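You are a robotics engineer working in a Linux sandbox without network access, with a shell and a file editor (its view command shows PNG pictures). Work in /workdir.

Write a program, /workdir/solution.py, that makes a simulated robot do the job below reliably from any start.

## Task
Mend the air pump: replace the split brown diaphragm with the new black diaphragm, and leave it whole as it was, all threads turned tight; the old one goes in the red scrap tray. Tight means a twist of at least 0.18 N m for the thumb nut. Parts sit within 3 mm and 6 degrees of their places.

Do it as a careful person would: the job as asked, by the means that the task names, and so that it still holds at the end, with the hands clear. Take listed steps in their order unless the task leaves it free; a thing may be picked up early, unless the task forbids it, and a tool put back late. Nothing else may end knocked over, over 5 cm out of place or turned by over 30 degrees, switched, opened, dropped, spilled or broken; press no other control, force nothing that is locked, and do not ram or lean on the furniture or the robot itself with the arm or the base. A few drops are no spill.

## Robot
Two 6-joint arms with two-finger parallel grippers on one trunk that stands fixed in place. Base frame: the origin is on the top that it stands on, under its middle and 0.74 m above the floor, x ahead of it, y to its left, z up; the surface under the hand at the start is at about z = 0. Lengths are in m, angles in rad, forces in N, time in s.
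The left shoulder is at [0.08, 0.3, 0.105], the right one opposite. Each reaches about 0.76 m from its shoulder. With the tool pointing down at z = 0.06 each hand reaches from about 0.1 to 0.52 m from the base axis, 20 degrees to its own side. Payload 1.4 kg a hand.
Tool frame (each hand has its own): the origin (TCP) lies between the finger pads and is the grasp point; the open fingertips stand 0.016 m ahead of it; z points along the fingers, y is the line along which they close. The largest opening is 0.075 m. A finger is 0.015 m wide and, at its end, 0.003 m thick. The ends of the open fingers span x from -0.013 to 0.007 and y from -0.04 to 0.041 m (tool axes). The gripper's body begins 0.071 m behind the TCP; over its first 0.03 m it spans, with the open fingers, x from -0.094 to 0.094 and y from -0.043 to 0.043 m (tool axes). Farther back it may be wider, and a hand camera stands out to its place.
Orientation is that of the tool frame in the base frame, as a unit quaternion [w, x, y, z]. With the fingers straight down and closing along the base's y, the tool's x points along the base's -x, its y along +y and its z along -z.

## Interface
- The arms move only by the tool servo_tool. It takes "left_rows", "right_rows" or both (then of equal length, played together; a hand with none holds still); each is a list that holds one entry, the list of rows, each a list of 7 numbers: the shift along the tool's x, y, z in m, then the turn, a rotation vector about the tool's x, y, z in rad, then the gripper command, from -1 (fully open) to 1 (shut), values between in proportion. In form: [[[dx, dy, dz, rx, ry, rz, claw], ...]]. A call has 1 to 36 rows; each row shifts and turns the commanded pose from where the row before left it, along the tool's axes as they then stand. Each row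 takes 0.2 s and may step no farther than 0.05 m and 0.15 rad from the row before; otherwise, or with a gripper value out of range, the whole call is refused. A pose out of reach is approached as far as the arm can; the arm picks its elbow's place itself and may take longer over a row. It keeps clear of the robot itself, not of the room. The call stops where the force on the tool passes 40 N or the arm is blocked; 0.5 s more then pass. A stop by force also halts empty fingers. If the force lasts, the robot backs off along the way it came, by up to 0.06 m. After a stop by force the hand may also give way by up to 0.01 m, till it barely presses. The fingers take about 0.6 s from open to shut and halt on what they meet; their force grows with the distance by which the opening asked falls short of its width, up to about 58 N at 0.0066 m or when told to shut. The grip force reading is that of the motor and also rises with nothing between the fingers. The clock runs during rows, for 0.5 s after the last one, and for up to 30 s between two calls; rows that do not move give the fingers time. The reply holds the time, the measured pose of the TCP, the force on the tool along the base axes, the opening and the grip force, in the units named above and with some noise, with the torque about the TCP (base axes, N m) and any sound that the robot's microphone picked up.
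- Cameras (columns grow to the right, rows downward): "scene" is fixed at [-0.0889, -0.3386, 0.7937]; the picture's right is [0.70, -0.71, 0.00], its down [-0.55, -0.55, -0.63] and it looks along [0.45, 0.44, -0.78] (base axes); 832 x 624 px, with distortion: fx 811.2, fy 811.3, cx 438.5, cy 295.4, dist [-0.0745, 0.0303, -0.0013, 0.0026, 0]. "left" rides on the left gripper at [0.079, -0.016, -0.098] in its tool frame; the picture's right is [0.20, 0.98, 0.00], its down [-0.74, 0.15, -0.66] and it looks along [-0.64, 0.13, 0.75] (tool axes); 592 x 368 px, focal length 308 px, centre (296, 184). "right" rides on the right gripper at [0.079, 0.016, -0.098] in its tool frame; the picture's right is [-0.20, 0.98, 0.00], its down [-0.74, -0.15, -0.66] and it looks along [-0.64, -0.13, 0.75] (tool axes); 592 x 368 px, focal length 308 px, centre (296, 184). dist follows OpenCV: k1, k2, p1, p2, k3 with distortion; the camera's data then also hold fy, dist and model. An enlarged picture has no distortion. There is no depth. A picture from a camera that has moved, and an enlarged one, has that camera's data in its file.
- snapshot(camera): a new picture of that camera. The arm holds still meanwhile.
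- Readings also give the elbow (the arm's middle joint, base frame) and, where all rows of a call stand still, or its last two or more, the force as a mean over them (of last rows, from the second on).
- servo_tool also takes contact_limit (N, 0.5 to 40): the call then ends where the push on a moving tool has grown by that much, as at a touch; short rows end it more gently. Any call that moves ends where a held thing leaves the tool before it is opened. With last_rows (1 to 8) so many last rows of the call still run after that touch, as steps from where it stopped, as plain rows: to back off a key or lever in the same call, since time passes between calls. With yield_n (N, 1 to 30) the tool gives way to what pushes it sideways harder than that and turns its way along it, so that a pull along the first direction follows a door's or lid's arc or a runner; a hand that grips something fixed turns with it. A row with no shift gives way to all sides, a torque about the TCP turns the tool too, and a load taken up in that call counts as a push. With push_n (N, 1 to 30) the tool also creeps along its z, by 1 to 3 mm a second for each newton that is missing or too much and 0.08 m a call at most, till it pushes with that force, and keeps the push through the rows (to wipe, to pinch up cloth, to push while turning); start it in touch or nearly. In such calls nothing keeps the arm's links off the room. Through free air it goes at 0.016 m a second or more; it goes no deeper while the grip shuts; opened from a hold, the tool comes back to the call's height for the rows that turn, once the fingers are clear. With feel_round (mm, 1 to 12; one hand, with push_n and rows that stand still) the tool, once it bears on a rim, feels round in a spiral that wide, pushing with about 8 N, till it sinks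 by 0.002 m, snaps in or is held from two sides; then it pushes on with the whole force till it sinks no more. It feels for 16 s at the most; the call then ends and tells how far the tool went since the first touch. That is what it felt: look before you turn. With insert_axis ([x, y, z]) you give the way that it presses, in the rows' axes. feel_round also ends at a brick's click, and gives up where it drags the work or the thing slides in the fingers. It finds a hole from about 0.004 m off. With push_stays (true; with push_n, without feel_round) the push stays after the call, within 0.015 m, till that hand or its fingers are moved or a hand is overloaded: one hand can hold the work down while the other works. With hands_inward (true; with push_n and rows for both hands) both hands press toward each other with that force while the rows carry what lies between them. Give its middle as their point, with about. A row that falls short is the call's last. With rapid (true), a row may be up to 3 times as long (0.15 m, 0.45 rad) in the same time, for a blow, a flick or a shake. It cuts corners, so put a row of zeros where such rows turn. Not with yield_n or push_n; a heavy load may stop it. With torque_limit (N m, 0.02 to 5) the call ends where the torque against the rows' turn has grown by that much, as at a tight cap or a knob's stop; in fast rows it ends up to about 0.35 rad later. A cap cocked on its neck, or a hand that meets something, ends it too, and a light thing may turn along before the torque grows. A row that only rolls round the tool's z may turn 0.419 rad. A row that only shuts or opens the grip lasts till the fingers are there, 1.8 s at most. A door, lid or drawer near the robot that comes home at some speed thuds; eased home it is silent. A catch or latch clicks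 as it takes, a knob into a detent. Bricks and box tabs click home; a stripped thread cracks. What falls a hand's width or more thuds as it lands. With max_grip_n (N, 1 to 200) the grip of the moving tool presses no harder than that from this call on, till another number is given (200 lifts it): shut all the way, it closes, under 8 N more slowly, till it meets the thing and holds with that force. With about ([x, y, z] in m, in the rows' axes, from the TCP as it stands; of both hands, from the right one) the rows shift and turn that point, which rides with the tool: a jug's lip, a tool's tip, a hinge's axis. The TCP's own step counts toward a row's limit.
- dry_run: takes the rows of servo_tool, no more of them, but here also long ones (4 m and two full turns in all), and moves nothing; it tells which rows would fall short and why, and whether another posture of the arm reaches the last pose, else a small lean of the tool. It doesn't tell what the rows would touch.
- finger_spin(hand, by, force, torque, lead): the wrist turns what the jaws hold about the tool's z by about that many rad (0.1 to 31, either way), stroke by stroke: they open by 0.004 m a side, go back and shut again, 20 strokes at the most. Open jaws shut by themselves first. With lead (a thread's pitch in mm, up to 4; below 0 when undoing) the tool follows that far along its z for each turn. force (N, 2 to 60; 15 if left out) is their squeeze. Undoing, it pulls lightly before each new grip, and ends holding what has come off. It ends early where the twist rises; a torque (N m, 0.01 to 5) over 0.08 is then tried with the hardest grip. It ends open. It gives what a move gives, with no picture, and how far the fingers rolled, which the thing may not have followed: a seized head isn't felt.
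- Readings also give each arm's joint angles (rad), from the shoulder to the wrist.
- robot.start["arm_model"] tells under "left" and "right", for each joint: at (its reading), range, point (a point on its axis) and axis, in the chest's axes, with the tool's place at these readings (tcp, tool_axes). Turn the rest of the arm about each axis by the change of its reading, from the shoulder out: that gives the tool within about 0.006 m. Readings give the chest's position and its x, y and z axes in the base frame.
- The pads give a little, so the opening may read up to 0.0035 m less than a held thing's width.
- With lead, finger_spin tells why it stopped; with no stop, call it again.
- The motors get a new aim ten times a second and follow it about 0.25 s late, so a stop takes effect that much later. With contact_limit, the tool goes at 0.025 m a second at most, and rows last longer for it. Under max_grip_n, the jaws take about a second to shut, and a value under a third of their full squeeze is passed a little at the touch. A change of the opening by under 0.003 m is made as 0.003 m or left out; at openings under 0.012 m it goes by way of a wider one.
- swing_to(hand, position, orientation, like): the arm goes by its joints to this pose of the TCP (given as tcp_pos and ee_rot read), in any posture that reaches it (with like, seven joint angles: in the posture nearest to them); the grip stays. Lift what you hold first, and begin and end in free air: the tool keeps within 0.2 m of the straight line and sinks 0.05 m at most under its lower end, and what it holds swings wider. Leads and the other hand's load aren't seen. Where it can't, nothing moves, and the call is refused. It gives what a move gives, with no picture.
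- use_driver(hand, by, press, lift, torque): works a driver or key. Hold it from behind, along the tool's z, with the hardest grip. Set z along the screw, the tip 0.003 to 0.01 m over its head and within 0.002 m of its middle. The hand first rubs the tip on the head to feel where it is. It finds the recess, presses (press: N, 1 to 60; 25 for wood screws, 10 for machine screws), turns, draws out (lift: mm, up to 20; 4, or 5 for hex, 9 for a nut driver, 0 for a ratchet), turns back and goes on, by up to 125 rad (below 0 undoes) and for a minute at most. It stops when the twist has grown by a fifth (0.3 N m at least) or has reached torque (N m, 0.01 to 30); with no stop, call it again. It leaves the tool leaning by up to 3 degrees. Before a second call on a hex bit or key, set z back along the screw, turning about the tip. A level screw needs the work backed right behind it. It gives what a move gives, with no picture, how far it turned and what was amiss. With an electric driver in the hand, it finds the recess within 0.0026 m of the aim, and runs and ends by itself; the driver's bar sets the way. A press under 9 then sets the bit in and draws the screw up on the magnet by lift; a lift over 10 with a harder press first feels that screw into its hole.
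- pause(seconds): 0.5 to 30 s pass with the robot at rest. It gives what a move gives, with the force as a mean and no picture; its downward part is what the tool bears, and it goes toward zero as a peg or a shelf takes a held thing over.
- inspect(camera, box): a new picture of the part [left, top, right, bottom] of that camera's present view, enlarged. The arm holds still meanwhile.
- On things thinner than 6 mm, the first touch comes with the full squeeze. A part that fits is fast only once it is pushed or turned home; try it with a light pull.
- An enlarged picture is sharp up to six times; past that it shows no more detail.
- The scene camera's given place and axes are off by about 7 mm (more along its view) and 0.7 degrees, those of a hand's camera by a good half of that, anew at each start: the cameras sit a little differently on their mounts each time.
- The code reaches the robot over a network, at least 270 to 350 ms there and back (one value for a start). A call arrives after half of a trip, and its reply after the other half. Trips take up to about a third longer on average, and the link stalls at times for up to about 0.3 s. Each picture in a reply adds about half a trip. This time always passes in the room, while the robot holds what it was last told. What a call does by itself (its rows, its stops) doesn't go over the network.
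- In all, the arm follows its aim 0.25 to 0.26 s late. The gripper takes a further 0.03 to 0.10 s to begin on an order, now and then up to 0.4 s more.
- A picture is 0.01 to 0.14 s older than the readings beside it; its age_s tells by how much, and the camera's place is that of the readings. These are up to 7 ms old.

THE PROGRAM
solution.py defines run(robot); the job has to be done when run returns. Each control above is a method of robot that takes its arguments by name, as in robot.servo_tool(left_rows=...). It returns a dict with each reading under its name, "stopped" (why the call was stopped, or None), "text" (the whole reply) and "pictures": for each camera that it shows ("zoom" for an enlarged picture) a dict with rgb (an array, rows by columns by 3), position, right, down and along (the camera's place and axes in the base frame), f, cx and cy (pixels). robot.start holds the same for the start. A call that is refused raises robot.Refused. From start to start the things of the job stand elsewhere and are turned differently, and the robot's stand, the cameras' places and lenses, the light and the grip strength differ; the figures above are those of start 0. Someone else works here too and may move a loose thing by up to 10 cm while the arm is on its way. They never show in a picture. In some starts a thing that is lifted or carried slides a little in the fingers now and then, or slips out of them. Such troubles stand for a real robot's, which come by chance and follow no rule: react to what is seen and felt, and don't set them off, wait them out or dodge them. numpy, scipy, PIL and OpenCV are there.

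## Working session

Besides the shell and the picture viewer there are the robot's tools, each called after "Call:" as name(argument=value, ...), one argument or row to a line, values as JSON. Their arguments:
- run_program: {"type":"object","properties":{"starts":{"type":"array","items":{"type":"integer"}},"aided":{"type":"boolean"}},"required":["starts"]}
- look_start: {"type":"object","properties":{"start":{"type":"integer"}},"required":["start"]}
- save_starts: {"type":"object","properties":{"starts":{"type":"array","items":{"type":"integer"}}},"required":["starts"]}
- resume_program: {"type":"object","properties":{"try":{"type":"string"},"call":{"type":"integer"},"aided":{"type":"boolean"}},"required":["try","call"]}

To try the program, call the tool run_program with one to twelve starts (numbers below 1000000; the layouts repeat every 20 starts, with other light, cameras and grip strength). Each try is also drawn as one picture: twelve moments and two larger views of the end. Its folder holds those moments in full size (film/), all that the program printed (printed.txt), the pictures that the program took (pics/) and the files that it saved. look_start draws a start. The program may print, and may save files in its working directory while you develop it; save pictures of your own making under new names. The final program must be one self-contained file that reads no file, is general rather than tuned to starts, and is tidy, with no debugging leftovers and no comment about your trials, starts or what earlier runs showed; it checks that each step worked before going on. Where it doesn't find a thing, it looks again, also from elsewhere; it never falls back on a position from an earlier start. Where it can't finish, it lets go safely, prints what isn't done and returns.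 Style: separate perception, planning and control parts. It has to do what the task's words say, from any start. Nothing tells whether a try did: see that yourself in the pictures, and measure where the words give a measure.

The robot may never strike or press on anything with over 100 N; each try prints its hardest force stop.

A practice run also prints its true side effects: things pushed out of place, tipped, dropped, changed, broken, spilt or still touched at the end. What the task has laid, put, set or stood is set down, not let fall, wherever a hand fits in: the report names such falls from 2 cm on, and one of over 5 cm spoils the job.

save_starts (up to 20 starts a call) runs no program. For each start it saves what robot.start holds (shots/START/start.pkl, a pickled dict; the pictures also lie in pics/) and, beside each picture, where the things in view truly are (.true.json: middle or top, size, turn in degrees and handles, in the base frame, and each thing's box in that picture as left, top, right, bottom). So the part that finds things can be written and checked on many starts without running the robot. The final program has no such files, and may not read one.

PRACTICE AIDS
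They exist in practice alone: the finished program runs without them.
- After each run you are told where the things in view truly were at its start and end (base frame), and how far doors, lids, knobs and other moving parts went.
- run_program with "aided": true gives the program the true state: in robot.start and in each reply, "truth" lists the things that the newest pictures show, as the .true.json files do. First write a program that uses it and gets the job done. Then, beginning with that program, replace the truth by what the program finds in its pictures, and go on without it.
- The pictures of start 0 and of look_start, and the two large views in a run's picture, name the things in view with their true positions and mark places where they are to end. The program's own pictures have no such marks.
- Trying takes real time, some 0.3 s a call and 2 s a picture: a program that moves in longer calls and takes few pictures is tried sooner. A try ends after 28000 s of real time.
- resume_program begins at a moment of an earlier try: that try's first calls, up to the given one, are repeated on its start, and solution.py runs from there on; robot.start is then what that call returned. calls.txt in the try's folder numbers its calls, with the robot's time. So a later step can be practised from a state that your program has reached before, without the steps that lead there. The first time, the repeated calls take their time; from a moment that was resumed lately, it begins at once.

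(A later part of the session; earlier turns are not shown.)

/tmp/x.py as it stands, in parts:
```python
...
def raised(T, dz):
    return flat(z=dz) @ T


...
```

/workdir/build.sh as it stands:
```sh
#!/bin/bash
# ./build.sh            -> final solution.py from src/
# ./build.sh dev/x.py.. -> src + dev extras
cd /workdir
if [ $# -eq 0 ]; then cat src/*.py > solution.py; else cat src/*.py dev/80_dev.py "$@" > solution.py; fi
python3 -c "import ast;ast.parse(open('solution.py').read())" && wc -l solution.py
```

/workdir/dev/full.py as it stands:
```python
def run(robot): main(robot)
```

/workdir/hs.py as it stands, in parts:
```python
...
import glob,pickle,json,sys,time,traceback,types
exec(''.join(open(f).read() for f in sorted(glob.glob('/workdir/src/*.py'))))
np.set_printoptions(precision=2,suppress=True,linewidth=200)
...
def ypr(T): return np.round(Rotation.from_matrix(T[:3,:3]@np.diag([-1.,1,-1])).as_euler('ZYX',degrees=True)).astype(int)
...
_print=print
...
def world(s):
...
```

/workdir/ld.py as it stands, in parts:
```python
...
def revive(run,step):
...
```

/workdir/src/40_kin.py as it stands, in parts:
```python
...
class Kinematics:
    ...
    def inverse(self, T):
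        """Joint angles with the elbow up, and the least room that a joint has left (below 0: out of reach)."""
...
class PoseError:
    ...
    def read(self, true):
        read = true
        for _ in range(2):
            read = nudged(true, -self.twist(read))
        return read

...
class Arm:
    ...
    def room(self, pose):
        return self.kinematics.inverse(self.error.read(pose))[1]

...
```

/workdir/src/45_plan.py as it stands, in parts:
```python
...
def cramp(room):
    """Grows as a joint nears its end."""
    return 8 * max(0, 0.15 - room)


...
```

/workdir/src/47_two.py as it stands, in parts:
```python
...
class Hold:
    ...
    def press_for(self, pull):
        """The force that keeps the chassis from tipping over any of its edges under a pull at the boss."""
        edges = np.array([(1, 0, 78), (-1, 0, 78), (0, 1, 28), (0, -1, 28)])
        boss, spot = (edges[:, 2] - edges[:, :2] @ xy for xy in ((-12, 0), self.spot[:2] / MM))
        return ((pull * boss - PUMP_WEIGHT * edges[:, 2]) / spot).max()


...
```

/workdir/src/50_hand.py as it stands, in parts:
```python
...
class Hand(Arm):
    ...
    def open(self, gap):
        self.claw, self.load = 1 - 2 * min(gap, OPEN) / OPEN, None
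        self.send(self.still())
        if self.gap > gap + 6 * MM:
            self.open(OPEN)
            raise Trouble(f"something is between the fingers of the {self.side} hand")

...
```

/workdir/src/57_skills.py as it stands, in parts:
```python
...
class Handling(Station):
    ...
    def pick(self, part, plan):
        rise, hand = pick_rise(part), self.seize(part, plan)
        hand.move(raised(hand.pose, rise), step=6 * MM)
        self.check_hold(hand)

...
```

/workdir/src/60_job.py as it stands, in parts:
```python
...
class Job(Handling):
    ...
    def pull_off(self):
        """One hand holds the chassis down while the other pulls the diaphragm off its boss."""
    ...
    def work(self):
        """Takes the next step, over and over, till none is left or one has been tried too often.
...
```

```bash
cd /workdir && python3 t161.py | awk '{split($1,a,":"); print a[2]%20, $0}' | sort -n | grep -E ' (060|072):' | cut -c1-130; cat > t170.py <<'EOF'
import sys
src=open('/workdir/hs.py').read().split("if sys.argv[0].endswith")[0]
exec(src)
class Done(Exception): pass
def hd(s,h):
    raise Done
for s in map(int,sys.argv[1:]):
    sim,job=world(s)
    def fb(self,hold,pull):
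        _print(s,hold.arm.side[0],(hold.spot*1e3).round().astype(int).tolist(),ypr(hold.tool).tolist(),ypr(pull.pick.tool).tolist(),'str',round(hold.strength,1),'need',round(hold.press_for(16),1),round(hold.press_for(24),1),flush=True); raise Done
    Job.fits_both=fb
    try: job.work()
    except Done: pass
EOF
(python3 t170.py 0 1 2 3 4 5 6 7 8 9 > /tmp/a.txt & python3 t170.py 10 11 12 13 14 15 16 17 18 19 > /tmp/b.txt; wait); cat /tmp/a.txt /tmp/b.txt
```

```text
0 060:80 r [12, -13, 22] [162, 7, -29] [75, 10] n 1 d [0, 0, 0] F 12 -1 rows 7 mz 0.05
0 072:140 r [12, -13, 22] [162, 7, -29] [72, 10] n 1 d [0, 0, 0] F 12 -1 rows 7 mz 0.08
1 060:81 l [-33, -18, 22] [-128, 10, 41] [-43, 0] n 1 d [0, 0, 0] F 11 -1 rows 6 mz 0.02
1 072:141 l [-33, -18, 22] [-128, 10, 41] [-43, 0] n 1 d [0, 0, 0] F 12 -2 rows 6 mz 0.08
2 060:82 r [12, -13, 22] [156, 7, -29] [80, 10] n 2 d [0, 0, 0] F 12 -5 rows 7 mz 0.03
2 072:142 r [12, -13, 22] [156, 7, -29] [80, 10] n 1 d [0, 0, 0] F 12 -2 rows 7 mz 0.07
3 060:83 l [-33, -18, 22] [-131, 10, 41] [-54, 0] n 1 d [0, 0, 0] F 12 0 rows 6 mz 0.03
3 072:143 l [-33, -18, 22] [-131, 10, 41] [-55, 0] n 3 d [-3, 1, -5] F 17 -6 rows 6 mz 0.04
4 060:84 r [12, -13, 22] [162, 7, -29] [76, 10] n 3 d [-1, 0, -1] F 14 -6 rows 7 mz 0.05
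5 060:85 r [37, 0, 34] [-11, -18, 65] [-17, -20] n 1 d [0, 0, 0] F 11 -2 rows 8 mz 0.02
6 060:86 r [37, 0, 34] [-74, -18, 65] [77, 0] n 1 d [0, 0, 0] F 10 -1 rows 8 mz 0.04
7 060:87 r [12, -13, 22] [150, 7, -29] [83, 10] n 1 d [0, 0, 0] F 10 1 rows 7 mz 0.05
8 060:88 r [12, -13, 22] [155, 7, -29] [84, 10] n 1 d [0, 0, 0] F 12 -7 rows 7 mz 0.06
9 060:89 r [12, -13, 22] [156, 7, -29] [69, 10] n 3 d [-1, 0, -2] F 16 -8 rows 8 mz 0.06
10 060:90 r [12, -13, 22] [160, 7, -29] [83, 20] n 1 d [0, 0, 0] F 11 -1 rows 7 mz 0.1
11 060:91 l [-33, -18, 22] [-106, 10, 41] [-34, 0] n 4 d [0, 0, -3] F 18 -8 rows 6 mz 0.05
12 072:132 l [-33, 18, 22] [21, 10, -41] [-119, 10] --- mz 0
12 072:132 l [-33, 18, 22] [21, 10, -41] [-119, 10] --- mz 0
12 072:132 l [-33, 18, 22] [21, 10, -41] [-119, 10] --- mz 0
12 072:132 l [-33, 18, 22] [21, 10, -41] [-119, 10] --- mz 0
12 072:132 l [-33, 18, 22] [21, 10, -41] [-119, 10] --- mz 0
12 072:132 l [-33, 18, 22] [21, 10, -41] [-119, 10] --- mz 0
12 072:132 l [-33, 18, 22] [21, 10, -41] [-119, 10] --- mz 0
12 072:132 l [-33, 18, 22] [21, 10, -41] [-119, 10] --- mz 0
12 072:132 l [-33, 18, 22] [21, 10, -41] [-119, 10] --- mz 0
12 072:132 l [-33, 18, 22] [22, 10, -41] [-119, 10] --- mz 0
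13 072:133 r [12, -13, 22] [131, 7, -29] [56, 10] n 1 d [0, 0, 0] F 11 -2 rows 5 mz 0.04
14 072:134 r [12, -13, 22] [165, 7, -29] [87, 20] n 3 d [0, -1, -1] F 15 -6 rows 7 mz 0.05
15 072:135 r [12, -13, 22] [160, 7, -29] [71, 10] n 2 d [0, 0, 0] F 12 -6 rows 7 mz 0.02
16 072:136 r [12, -13, 22] [118, 7, -29] [41, 10] n 1 d [0, 0, 0] F 12 -2 rows 6 mz 0.01
17 072:137 l [-33, -18, 22] [-125, 12, 53] [-38, 0] n 1 d [0, 0, 0] F 10 -2 rows 7 mz 0.01
18 072:138 r [12, -13, 22] [137, 7, -29] [73, 10] n 1 d [0, 0, 0] F 10 -3 rows 7 mz 0.05
19 072:139 l [-33, 18, 22] [35, -16, -52] [-76, 10] n 5 d [1, -8, 3] F 19 -9 rows 9 mz 0.08
19 072:139 l [12, 13, 22] [-24, -16, -52] [164, 20] --- mz 0.94
0 r [12, -13, 22] [161, 7, -29] [70, 10, 0] str 28 need 20.5 35.5
1 r [37, 0, 34] [-29, -18, 65] [-28, -20, 0] str 19.1 need 25.6 43.2
2 r [12, -13, 22] [157, 7, -29] [82, 10, 0] str 28 need 20.5 35.5
3 r [37, 0, 34] [152, -16, -52] [-10, 0, 0] str 20.8 need 25.6 43.2
4 r [12, -13, 22] [161, 7, -29] [75, 10, 0] str 28 need 20.5 35.5
5 r [37, 0, 34] [-11, -18, 65] [-18, -20, 0] str 24.1 need 25.6 43.2
6 r [37, 0, 34] [127, 12, -53] [76, 10, 0] str 27.5 need 25.6 43.2
7 r [12, -13, 22] [149, 7, -29] [81, 20, 0] str 28 need 20.5 35.5
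8 r [12, -13, 22] [153, 7, -29] [82, 10, 0] str 28 need 20.5 35.5
9 r [12, -13, 22] [157, 7, -29] [71, 10, 0] str 28 need 20.5 35.5
10 r [12, -13, 22] [143, 7, -29] [71, 10, 0] str 28 need 20.5 35.5
11 l [-33, -18, 22] [-103, 10, 41] [-32, 0, 0] str 28 need 30.8 53.2
12 l [-33, 18, 22] [14, -13, -40] [-106, 20, 0] str 26.9 need 30.8 53.2
13 r [12, 0, 22] [147, 7, -29] [68, 20, 0] str 28 need 15.9 26.8
14 r [12, -13, 22] [145, 7, -29] [71, 10, 0] str 28 need 20.5 35.5
15 r [12, -13, 22] [160, 7, -29] [72, 10, 0] str 28 need 20.5 35.5
16 r [12, -13, 22] [121, 7, -29] [44, 10, 0] str 28 need 20.5 35.5
17 l [-33, -18, 22] [-106, 10, 41] [-37, 0, 0] str 28 need 30.8 53.2
18 r [12, -13, 22] [137, 7, -29] [74, 10, 0] str 28 need 20.5 35.5
19 l [-33, 18, 22] [-179, -13, 40] [-92, 20, 0] str 28 need 30.8 53.2
```

```bash
cd /workdir && cat > t171.py <<'EOF'
import sys
src=open('/workdir/hs.py').read().split("if sys.argv[0].endswith")[0]
exec(src)
class Done(Exception): pass
for s in map(int,sys.argv[1:]):
    sim,job=world(s); n=[0]
    def fb(self,hold,pull):
        r=min(pull.arm.room(pull.pick.tool),pull.arm.room(raised(pull.pick.tool,.05)))
        _print(s,hold.arm.side[0],(hold.spot*1e3).round().astype(int).tolist(),ypr(hold.tool).tolist(),ypr(pull.pick.tool).tolist(),'str',round(hold.strength,1),'cost',round(hold.cost,2),round(pull.cost,2),'room',round(r,2),flush=True); n[0]+=1
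        if n[0]>5: raise Done
    Job.fits_both=fb
    try: job.work()
    except Done: pass
EOF
(python3 t171.py 1 3 > /tmp/a.txt & python3 t171.py 19 12 > /tmp/b.txt; wait); cat /tmp/a.txt /tmp/b.txt; grep -c 'fits_both' runs/072*/trace.txt; grep -h fits_both runs/072_start14[13]/trace.txt | cut -c1-200
```

```text
1 r [37, 0, 34] [-29, -18, 65] [-28, -20, 0] str 19.1 cost 8.6 1.0 room 0.57
1 r [37, 0, 34] [-29, -18, 65] [-43, -20, 0] str 19.1 cost 8.6 1.0 room 0.59
1 r [12, -13, 22] [-65, -18, 65] [-88, -30, 0] str 22.6 cost 7.33 1.63 room 0.6
1 r [37, 0, 34] [-27, -48, 52] [2, 0, 0] str 19.6 cost 8.6 0.0 room 0.19
1 r [-33, -18, 22] [84, -18, -65] [2, 0, 0] str 26.7 cost 9.9 0.0 room 0.19
1 r [37, 0, 34] [-29, -18, 65] [-58, -30, 0] str 19.1 cost 8.6 1.54 room 0.72
3 r [37, 0, 34] [152, -16, -52] [-10, 0, 0] str 20.8 cost 8.2 0.0 room 0.19
3 r [37, 0, 34] [153, 12, -53] [-10, -10, 0] str 20.6 cost 8.2 0.5 room 0.34
3 r [37, 0, 34] [-47, -18, 65] [-55, -20, 0] str 18.3 cost 8.6 1.0 room 0.58
3 r [37, 0, 34] [-26, -48, 52] [-10, 0, 0] str 19.7 cost 8.6 0.0 room 0.19
3 r [37, 0, 34] [153, 12, -53] [-10, 0, 0] str 20.6 cost 8.2 0.0 room 0.19
3 r [37, 0, 34] [150, 14, -65] [-115, -20, 0] str 18.5 cost 8.6 1.21 room 0.33
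19 l [-33, 18, 22] [-179, -13, 40] [-92, 20, 0] str 28 cost 9.1 1.0 room 0.34
19 l [-33, 18, 22] [-179, -13, 40] [-77, 20, 0] str 28 cost 9.1 1.0 room 0.25
19 l [-33, 18, 22] [31, -13, -40] [-77, 20, 0] str 25.3 cost 9.1 1.0 room 0.25
19 l [-33, 18, 22] [-2, 10, -41] [-77, 20, 0] str 28 cost 9.1 1.0 room 0.25
19 l [-33, 18, 22] [18, 10, -41] [-77, 20, 0] str 28 cost 9.1 1.0 room 0.25
19 l [-33, 18, 22] [38, 10, -41] [-77, 20, 0] str 24.1 cost 9.1 1.0 room 0.25
12 l [-33, 18, 22] [14, -13, -40] [-106, 20, 0] str 26.9 cost 9.1 1.0 room 0.35
12 l [-33, 18, 22] [20, 10, -41] [-106, 20, 0] str 28 cost 9.1 1.0 room 0.35
12 l [-33, 18, 22] [40, 10, -41] [-106, 20, 0] str 23.9 cost 9.1 1.0 room 0.35
12 l [-33, 18, 22] [-6, -13, -40] [-106, 20, 0] str 28 cost 9.1 1.0 room 0.35
12 l [-33, 18, 22] [40, 10, -41] [-106, 10, 0] str 23.9 cost 9.1 0.5 room 0.28
12 l [-33, -18, 22] [-143, 12, 53] [-46, 0, 0] str 25.1 cost 9.5 0.0 room 0.22
runs/072_start132/trace.txt:10
runs/072_start133/trace.txt:1
runs/072_start134/trace.txt:1
runs/072_start135/trace.txt:1
runs/072_start136/trace.txt:1
runs/072_start137/trace.txt:3
runs/072_start138/trace.txt:1
runs/072_start139/trace.txt:2
runs/072_start140/trace.txt:1
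runs/072_start141/trace.txt:1
runs/072_start142/trace.txt:1
runs/072_start143/trace.txt:1
 338   fits_both hold left [-33. -18.  22.] [-127.9   10.    41. ] transfer right c0.0 reach c0.0 (281.9,83.5,31.0) y-43.0 t0.0 tool[-43.  -0.   0.] -> True 
 339   fits_both hold left [-33. -18.  22.] [-130.9   10.    41. ] transfer right c0.0 reach c0.0 (265.7,66.8,31.0) y-55.4 t0.0 tool[-55.4  -0.    0. ] -> True 
```

```bash
cd /workdir && cat > t172.py <<'EOF'
import sys
src=open('/workdir/hs.py').read().split("if sys.argv[0].endswith")[0].replace("exec(''.join(open(f).read() for f in sorted(glob.glob('/workdir/src/*.py'))))","exec(''.join(open(f).read() for f in sorted(glob.glob('/workdir/src/*.py'))).replace('+ cramp(room) + 1.5','+ 1.5'))")
exec(src)
class Done(Exception): pass
for s in map(int,sys.argv[1:]):
    sim,job=world(s); n=[0]
    def fb(self,hold,pull):
        r=min(pull.arm.room(pull.pick.tool),pull.arm.room(raised(pull.pick.tool,.05)))
        q=pull.arm.kinematics.inverse(pull.arm.error.read(pull.pick.tool))[0]
        _print(s,hold.arm.side[0],(hold.spot*1e3).round().astype(int).tolist(),ypr(hold.tool).tolist(),ypr(pull.pick.tool).tolist(),'str',round(hold.strength,1),'cost',round(hold.cost,2),round(pull.cost,2),'room',round(r,2),q,flush=True); n[0]+=1
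        if n[0]>2: raise Done
    Job.fits_both=fb
    try: job.work()
    except Done: pass
_print(job.hands[0].kinematics.low,job.hands[0].kinematics.high)
EOF
(python3 t172.py 1 3 6 > /tmp/a.txt & python3 t172.py 19 12 17 > /tmp/b.txt; wait); cat /tmp/a.txt /tmp/b.txt; grep -n 'fits_both\|!!!' runs/072_start139/trace.txt | cut -c1-220 | head
```

```text
1 r [37, 0, 34] [-29, -18, 65] [-28, -20, 0] str 19.1 cost 8.6 1.0 room 0.57 [0.77 0.06 2.05 0.66 1.67 0.27]
1 r [37, 0, 34] [-29, -18, 65] [-43, -20, 0] str 19.1 cost 8.6 1.0 room 0.59 [0.76 0.05 2.06 0.65 1.57 0.  ]
1 r [12, -13, 22] [-65, -18, 65] [-88, -30, 0] str 22.6 cost 7.33 1.63 room 0.6 [ 0.63  0.    2.13  0.63  1.16 -0.84]
3 l [-33, -18, 22] [-131, 10, 41] [-55, 0, 0] str 28 cost 9.1 0.0 room 0.09 [0.94 0.55 1.41 1.15 1.57 1.9 ]
3 r [37, 0, 34] [152, -16, -52] [-10, 0, 0] str 20.8 cost 8.2 0.0 room 0.19 [0.76 0.34 1.71 1.06 1.57 0.58]
3 r [37, 0, 34] [153, 12, -53] [-10, -10, 0] str 20.6 cost 8.2 0.5 room 0.34 [0.81 0.21 1.86 0.9  1.67 0.63]
6 r [37, 0, 34] [-74, -18, 65] [76, 0, 0] str 22.4 cost 8.6 0.0 room 0.13 [0.54 0.36 1.68 1.06 1.57 1.87]
6 r [37, 0, 34] [124, 14, -65] [76, 0, 0] str 24.5 cost 8.6 0.0 room 0.13 [0.54 0.36 1.68 1.06 1.57 1.87]
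6 r [37, 0, 34] [129, -18, -65] [76, 0, 0] str 19.1 cost 8.6 0.0 room 0.13 [0.54 0.36 1.68 1.06 1.57 1.87]
[-2.58 -1.54  0.03 -1.54  0.03 -2.06] [3.02 2.06 3.05 1.54 3.11 2.06]
19 l [-33, 18, 22] [-179, -13, 40] [-92, 20, 0] str 28 cost 9.1 1.0 room 0.34 [-0.02 -0.03  2.26  0.88  1.22  1.59]
19 l [-33, 18, 22] [-179, -13, 40] [-77, 20, 0] str 28 cost 9.1 1.0 room 0.25 [-0.01  0.09  2.13  0.98  1.23  1.32]
19 l [-33, 18, 22] [31, -13, -40] [-77, 20, 0] str 25.3 cost 9.1 1.0 room 0.25 [-0.01  0.09  2.13  0.98  1.23  1.32]
12 l [-33, 18, 22] [14, -13, -40] [-106, 20, 0] str 26.9 cost 9.1 1.0 room 0.35 [-0.24  0.08  2.14  0.88  1.22  1.61]
12 l [-33, 18, 22] [20, 10, -41] [-106, 20, 0] str 28 cost 9.1 1.0 room 0.35 [-0.24  0.08  2.14  0.88  1.22  1.61]
12 l [-33, 18, 22] [40, 10, -41] [-106, 20, 0] str 23.9 cost 9.1 1.0 room 0.35 [-0.24  0.08  2.14  0.88  1.22  1.61]
17 l [-33, -18, 22] [-106, 10, 41] [-37, 0, 0] str 28 cost 9.1 0.0 room 0.23 [0.33 0.15 1.96 1.01 1.57 0.97]
17 l [-33, -18, 22] [-123, 12, 53] [-37, 0, 0] str 28 cost 9.5 0.0 room 0.23 [0.33 0.15 1.96 1.01 1.57 0.97]
17 l [-33, -18, 22] [-126, 10, 41] [-52, 0, 0] str 28 cost 9.1 0.0 room 0.24 [0.31 0.11 2.   1.   1.57 1.22]
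[-2.58 -1.54  0.03 -1.54  0.03 -2.06] [3.02 2.06 3.05 1.54 3.11 2.06]
475: 334   fits_both hold left [12. 13. 22.] [-23.9 -16.1 -52.3] transfer right c1.0 reach c0.0 (299.6,-204.1,31.0) y163.9 t0.0 tool[163.9  20.   -0. ] -> True 
497: 351 !!! Trouble: the right hand does not get to its place (it falls short).
504: 354 !!! Trouble: there is no clear way for the right hand.
510: 356 !!! Trouble: there is no clear way for the right hand.
522: 364   fits_both hold left [-33.  18.  22.] [ 34.8 -16.1 -52.3] transfer right c0.5 reach c0.0 (300.0,-204.3,33.1) y-76.5 t0.4 tool[-76.5  10.4  -0.2] -> True 
566: 397 !!! Trouble: there is no clear way for the right hand.
573: 398 !!! Trouble: there is no clear way for the right hand.
579: 398 !!! Trouble: there is no clear way for the right hand.
585: 398 !!! Trouble: there is no clear way for the right hand.
591: 398 !!! Trouble: there is no clear way for the right hand.
```

```bash
cd /workdir && cat ld.py; python3 t161.py | awk '{split($1,a,":"); print a[2]%20, $0}' | sort -n | grep -E '^(19|1|3|12|6) ' | grep -v ':132' | cut -c1-130; grep -h 'STEP.*scrap' runs/072_start139/trace.txt runs/072_start141/trace.txt runs/072_start143/trace.txt runs/060_start8[136]/trace.txt | cut -c1-80
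```

```text
# helpers: world from a checkpoint
import sys; sys.argv=['x']
exec(open('/workdir/hs.py').read())
import copyreg
class Counting: pass
def load(path):
    class U(pickle.Unpickler):
        def persistent_load(s,n): return None if n=='ROBOT' else globals()[n]
    return U(open(path,'rb')).load()
def revive(run,step):
    n,old=load(f'/workdir/runs/{run}/step{step}.ck'); sim,job=world(int(run.split('start')[1])%20)
    for a,b in zip(job.bench.parts,old.bench.parts): a.pose,a.sits,a.seat,a.lost,a.astray=b.pose,b.sits,b.seat,b.lost,b.astray
    job.bench.board=old.bench.board
    for h,g in zip(job.hands,old.hands):
        h.calibrated=True; h.error=g.error; h.base=g.base; h.mount=g.mount; h.claw=g.claw
        for k,v in g.reply.items():
            if k.startswith(g.side): sim.state[k]=v
        if g is old.current: job.current=h
    for h in job.hands: h.reply=dict(sim.state)
    return sim,job
1 060:81 l [-33, -18, 22] [-128, 10, 41] [-43, 0] n 1 d [0, 0, 0] F 11 -1 rows 6 mz 0.02
1 072:141 l [-33, -18, 22] [-128, 10, 41] [-43, 0] n 1 d [0, 0, 0] F 12 -2 rows 6 mz 0.08
3 056:63 l [-33, -18, 22] [-131, 10, 41] [-55, 0] n 3 d [-3, 1, -5] F 19 -8 rows 6 mz 0.03
3 060:83 l [-33, -18, 22] [-131, 10, 41] [-54, 0] n 1 d [0, 0, 0] F 12 0 rows 6 mz 0.03
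3 072:143 l [-33, -18, 22] [-131, 10, 41] [-55, 0] n 3 d [-3, 1, -5] F 17 -6 rows 6 mz 0.04
6 056:66 r [37, 0, 34] [-74, -18, 65] [77, 0] n 1 d [0, 0, 0] F 11 -1 rows 8 mz 0.06
6 060:86 r [37, 0, 34] [-74, -18, 65] [77, 0] n 1 d [0, 0, 0] F 10 -1 rows 8 mz 0.04
12 055:52 l [-33, 18, 22] [22, 10, -41] [-118, 10] n 4 d [-1, 4, -12] F 23 -8 rows 8 mz 0.02
12 061:92 l [-33, 18, 22] [22, 10, -41] [-119, 10] n 2 d [0, 1, -2] F 16 -6 rows 8 mz 0.07
19 056:79 l [12, 13, 22] [-20, -18, -65] [0, -30] n 1 d [0, 0, 0] F 10 -2 rows 7 mz 0.04
19 061:99 l [-33, 18, 22] [34, -16, -52] [-77, 10] n 2 d [-1, 0, -1] F 14 -6 rows 9 mz 0.06
19 061:99 l [12, 13, 22] [-24, -16, -52] [163, 20] --- mz 0.92
19 072:139 l [-33, 18, 22] [35, -16, -52] [-76, 10] n 5 d [1, -8, 3] F 19 -9 rows 9 mz 0.08
19 072:139 l [12, 13, 22] [-24, -16, -52] [164, 20] --- mz 0.94
  26 === STEP 3 find the scrap tray | real 67s cpu 9s sim 42s
 330 === STEP 9 put the old diaphragm in the scrap tray | real 776s cpu 61s sim 
 351 === STEP 10 put the old diaphragm in the scrap tray | real 862s cpu 75s sim
 354 === STEP 11 put the old diaphragm in the scrap tray | real 871s cpu 75s sim
 356 === STEP 12 put the old diaphragm in the scrap tray | real 874s cpu 75s sim
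 397 === STEP 13 put the old diaphragm in the scrap tray | real 1050s cpu 91s si
 398 === STEP 14 put the old diaphragm in the scrap tray | real 1052s cpu 91s si
 398 === STEP 15 put the old diaphragm in the scrap tray | real 1052s cpu 91s si
 398 === STEP 16 put the old diaphragm in the scrap tray | real 1053s cpu 92s si
 398 === STEP 17 put the old diaphragm in the scrap tray | real 1053s cpu 92s si
 398 === STEP 18 put the old diaphragm in the scrap tray | real 1054s cpu 92s si
  24 === STEP 3 find the scrap tray | real 60s cpu 7s sim 41s
 334 === STEP 9 put the old diaphragm in the scrap tray | real 915s cpu 100s sim
  26 === STEP 3 find the scrap tray | real 68s cpu 9s sim 44s
 334 === STEP 9 put the old diaphragm in the scrap tray | real 823s cpu 79s sim 
  24 === STEP 3 find the scrap tray | real 53s cpu 7s sim 40s
 347 === STEP 9 put the old diaphragm in the scrap tray | real 786s cpu 80s sim 
  26 === STEP 3 find the scrap tray | real 57s cpu 8s sim 44s
 339 === STEP 9 put the old diaphragm in the scrap tray | real 775s cpu 73s sim 
  25 === STEP 3 find the scrap tray | real 53s cpu 7s sim 48s
 401 === STEP 10 put the old diaphragm in the scrap tray | real 875s cpu 70s sim
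```

```bash
cd /workdir && cat > t173.py <<'EOF'
import sys; A=sys.argv[1:]
exec(open('/workdir/ld.py').read())
class Done(Exception): pass
for a in A:
    run,step=a.split(':'); sim,job=revive(run,int(step)); n=[0]
    def fb(self,hold,pull):
        r=min(pull.arm.room(pull.pick.tool),pull.arm.room(raised(pull.pick.tool,.05)))
        q=pull.arm.kinematics.inverse(pull.arm.error.read(pull.pick.tool))[0]
        _print(run,hold.arm.side[0],(hold.spot*1e3).round().astype(int).tolist(),ypr(hold.tool).tolist(),ypr(pull.pick.tool).tolist(),'str',round(hold.strength,1),'cost',round(hold.cost,2),round(pull.cost,2),'room',round(r,2),q[[0,5]],flush=True); n[0]+=1
        if n[0]>2: raise Done
    Job.fits_both=fb
    try: job.pull_off()
    except Done: pass
EOF
(python3 t173.py 072_start139:9 072_start141:9 072_start143:9 > /tmp/a.txt 2>&1 & python3 t173.py 060_start81:9 060_start83:9 060_start86:10 > /tmp/b.txt 2>&1; wait); cat /tmp/a.txt /tmp/b.txt
```

```text
072_start139 l [-33, 18, 22] [31, -13, -40] [-76, 20, 0] str 25.3 cost 9.1 1.0 room 0.38 [0.01 1.36]
072_start139 l [-33, 18, 22] [-3, 10, -41] [-76, 20, 0] str 28 cost 9.1 1.0 room 0.38 [0.01 1.36]
072_start139 l [-33, 18, 22] [17, 10, -41] [-76, 20, 0] str 28 cost 9.1 1.0 room 0.38 [0.01 1.36]
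072_start141 r [12, -13, 22] [-65, -18, 65] [-88, -30, 0] str 23.2 cost 7.33 1.63 room 0.63 [ 0.65 -0.81]
072_start141 r [37, 0, 34] [-27, -48, 52] [2, 0, 0] str 19.8 cost 8.6 0.0 room 0.22 [0.68 0.71]
072_start141 r [-33, -18, 22] [84, -18, -65] [2, 0, 0] str 26.5 cost 9.9 0.0 room 0.22 [0.68 0.71]
072_start143 r [37, 0, 34] [152, -16, -52] [-10, 0, 0] str 20.7 cost 8.2 0.0 room 0.21 [0.78 0.6 ]
072_start143 r [37, 0, 34] [153, 12, -53] [-10, -10, 0] str 20.9 cost 8.2 0.5 room 0.36 [0.83 0.65]
072_start143 r [37, 0, 34] [-47, -18, 65] [-55, -20, 0] str 18.4 cost 8.6 1.0 room 0.59 [ 0.85 -0.1 ]
060_start81 r [37, 0, 34] [-29, -18, 65] [-28, -20, 0] str 18.9 cost 8.6 1.0 room 0.58 [0.8  0.29]
060_start81 r [37, 0, 34] [-29, -18, 65] [-43, -20, 0] str 18.9 cost 8.6 1.0 room 0.6 [0.78 0.02]
060_start81 r [12, -13, 22] [-65, -18, 65] [-88, -30, 0] str 23.3 cost 7.33 1.63 room 0.63 [ 0.65 -0.82]
060_start83 r [37, 0, 34] [153, -16, -52] [-9, 0, 0] str 20.7 cost 8.2 0.0 room 0.21 [0.78 0.62]
060_start83 r [37, 0, 34] [-47, -18, 65] [-54, -20, 0] str 18.3 cost 8.6 1.0 room 0.59 [ 0.86 -0.08]
060_start83 r [37, 0, 34] [154, 12, -53] [-9, -10, 0] str 20.8 cost 8.2 0.5 room 0.36 [0.84 0.67]
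060_start86 r [37, 0, 34] [127, 12, -53] [77, 10, 0] str 27.8 cost 8.2 0.5 room 0.2 [0.46 1.8 ]
060_start86 r [37, 0, 34] [147, 12, -53] [77, 10, 0] str 20.5 cost 8.2 0.5 room 0.2 [0.46 1.8 ]
060_start86 r [37, 0, 34] [129, 10, -41] [77, 20, 0] str 28 cost 7.8 1.0 room 0.27 [0.38 1.73]
```

```bash
cd /workdir && sed -i 's/^class Done/cramp0=cramp\nimport inspect\nexec(open("\/workdir\/src\/47_two.py").read().replace("+ cramp(room) + 1.5","+ 1.5"))\nclass Done/' t173.py && (python3 t173.py 072_start139:9 072_start141:9 072_start143:9 061_start99:9 > /tmp/a.txt 2>&1 & python3 t173.py 060_start81:9 060_start83:9 060_start86:10 > /tmp/b.txt 2>&1; wait); cat /tmp/a.txt /tmp/b.txt
```

```text
072_start139 l [12, 13, 22] [-24, -16, -52] [164, 20, 0] str 28 cost 6.93 1.0 room 0.04 [ 0.89 -1.96]
072_start139 l [-33, 18, 22] [31, -13, -40] [-76, 20, 0] str 25.3 cost 9.1 1.0 room 0.38 [0.01 1.36]
072_start139 l [-33, 18, 22] [-3, 10, -41] [-76, 20, 0] str 28 cost 9.1 1.0 room 0.38 [0.01 1.36]
072_start141 l [-33, -18, 22] [-128, 10, 41] [-43, 0, 0] str 28 cost 9.1 0.0 room 0.07 [0.95 1.67]
072_start141 r [12, -13, 22] [-65, -18, 65] [-88, -30, 0] str 23.2 cost 7.33 1.63 room 0.63 [ 0.65 -0.81]
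072_start141 r [37, 0, 34] [-27, -48, 52] [2, 0, 0] str 19.8 cost 8.6 0.0 room 0.22 [0.68 0.71]
072_start143 l [-33, -18, 22] [-131, 10, 41] [-55, 0, 0] str 28 cost 9.1 0.0 room 0.09 [0.94 1.88]
072_start143 r [37, 0, 34] [152, -16, -52] [-10, 0, 0] str 20.7 cost 8.2 0.0 room 0.21 [0.78 0.6 ]
072_start143 r [37, 0, 34] [153, 12, -53] [-10, -10, 0] str 20.9 cost 8.2 0.5 room 0.36 [0.83 0.65]
061_start99 l [12, 13, 22] [-24, -16, -52] [163, 20, 0] str 28 cost 6.93 1.0 room 0.07 [ 0.92 -1.93]
061_start99 l [-33, 18, 22] [31, -13, -40] [-77, 20, 0] str 25.3 cost 9.1 1.0 room 0.38 [0.01 1.37]
061_start99 l [-33, 18, 22] [-3, 10, -41] [-77, 20, 0] str 28 cost 9.1 1.0 room 0.38 [0.01 1.37]
060_start81 l [-33, -18, 22] [-128, 10, 41] [-43, 0, 0] str 28 cost 9.1 0.0 room 0.08 [0.94 1.67]
060_start81 r [37, 0, 34] [-29, -18, 65] [-28, -20, 0] str 18.9 cost 8.6 1.0 room 0.58 [0.8  0.29]
060_start81 r [37, 0, 34] [-29, -18, 65] [-43, -20, 0] str 18.9 cost 8.6 1.0 room 0.6 [0.78 0.02]
060_start83 l [-33, -18, 22] [-131, 10, 41] [-54, 0, 0] str 28 cost 9.1 0.0 room 0.08 [0.95 1.87]
060_start83 r [37, 0, 34] [153, -16, -52] [-9, 0, 0] str 20.7 cost 8.2 0.0 room 0.21 [0.78 0.62]
060_start83 r [37, 0, 34] [-47, -18, 65] [-54, -20, 0] str 18.3 cost 8.6 1.0 room 0.59 [ 0.86 -0.08]
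060_start86 r [37, 0, 34] [-74, -18, 65] [77, 0, 0] str 22.6 cost 8.6 0.0 room 0.12 [0.54 1.88]
060_start86 r [37, 0, 34] [124, 14, -65] [77, 0, 0] str 24.7 cost 8.6 0.0 room 0.12 [0.54 1.88]
060_start86 r [37, 0, 34] [130, -18, -65] [77, 0, 0] str 19.2 cost 8.6 0.0 room 0.12 [0.54 1.88]
```

```bash
cd /workdir && ./build.sh dev/full.py && cp solution.py /tmp/sol_076.py && cat src/*.py > ck/src_076.py; ls runs/072_start140; head -5 runs/072_start140/calls.txt
```

```text
2879 solution.py
calls.txt
events.pkl
film
film.png
pics
printed.txt
solution.py
step0.ck
step1.ck
step10.ck
step11.ck
step12.ck
step13.ck
step14.ck
step15.ck
step16.ck
step17.ck
step18.ck
step19.ck
step2.ck
step3.ck
step4.ck
step5.ck
step6.ck
step7.ck
step8.ck
step9.ck
trace.txt
1 3.2 s servo_tool
2 6.1 s servo_tool
3 7.6 s servo_tool
4 7.9 s snapshot
5 9.4 s servo_tool
```

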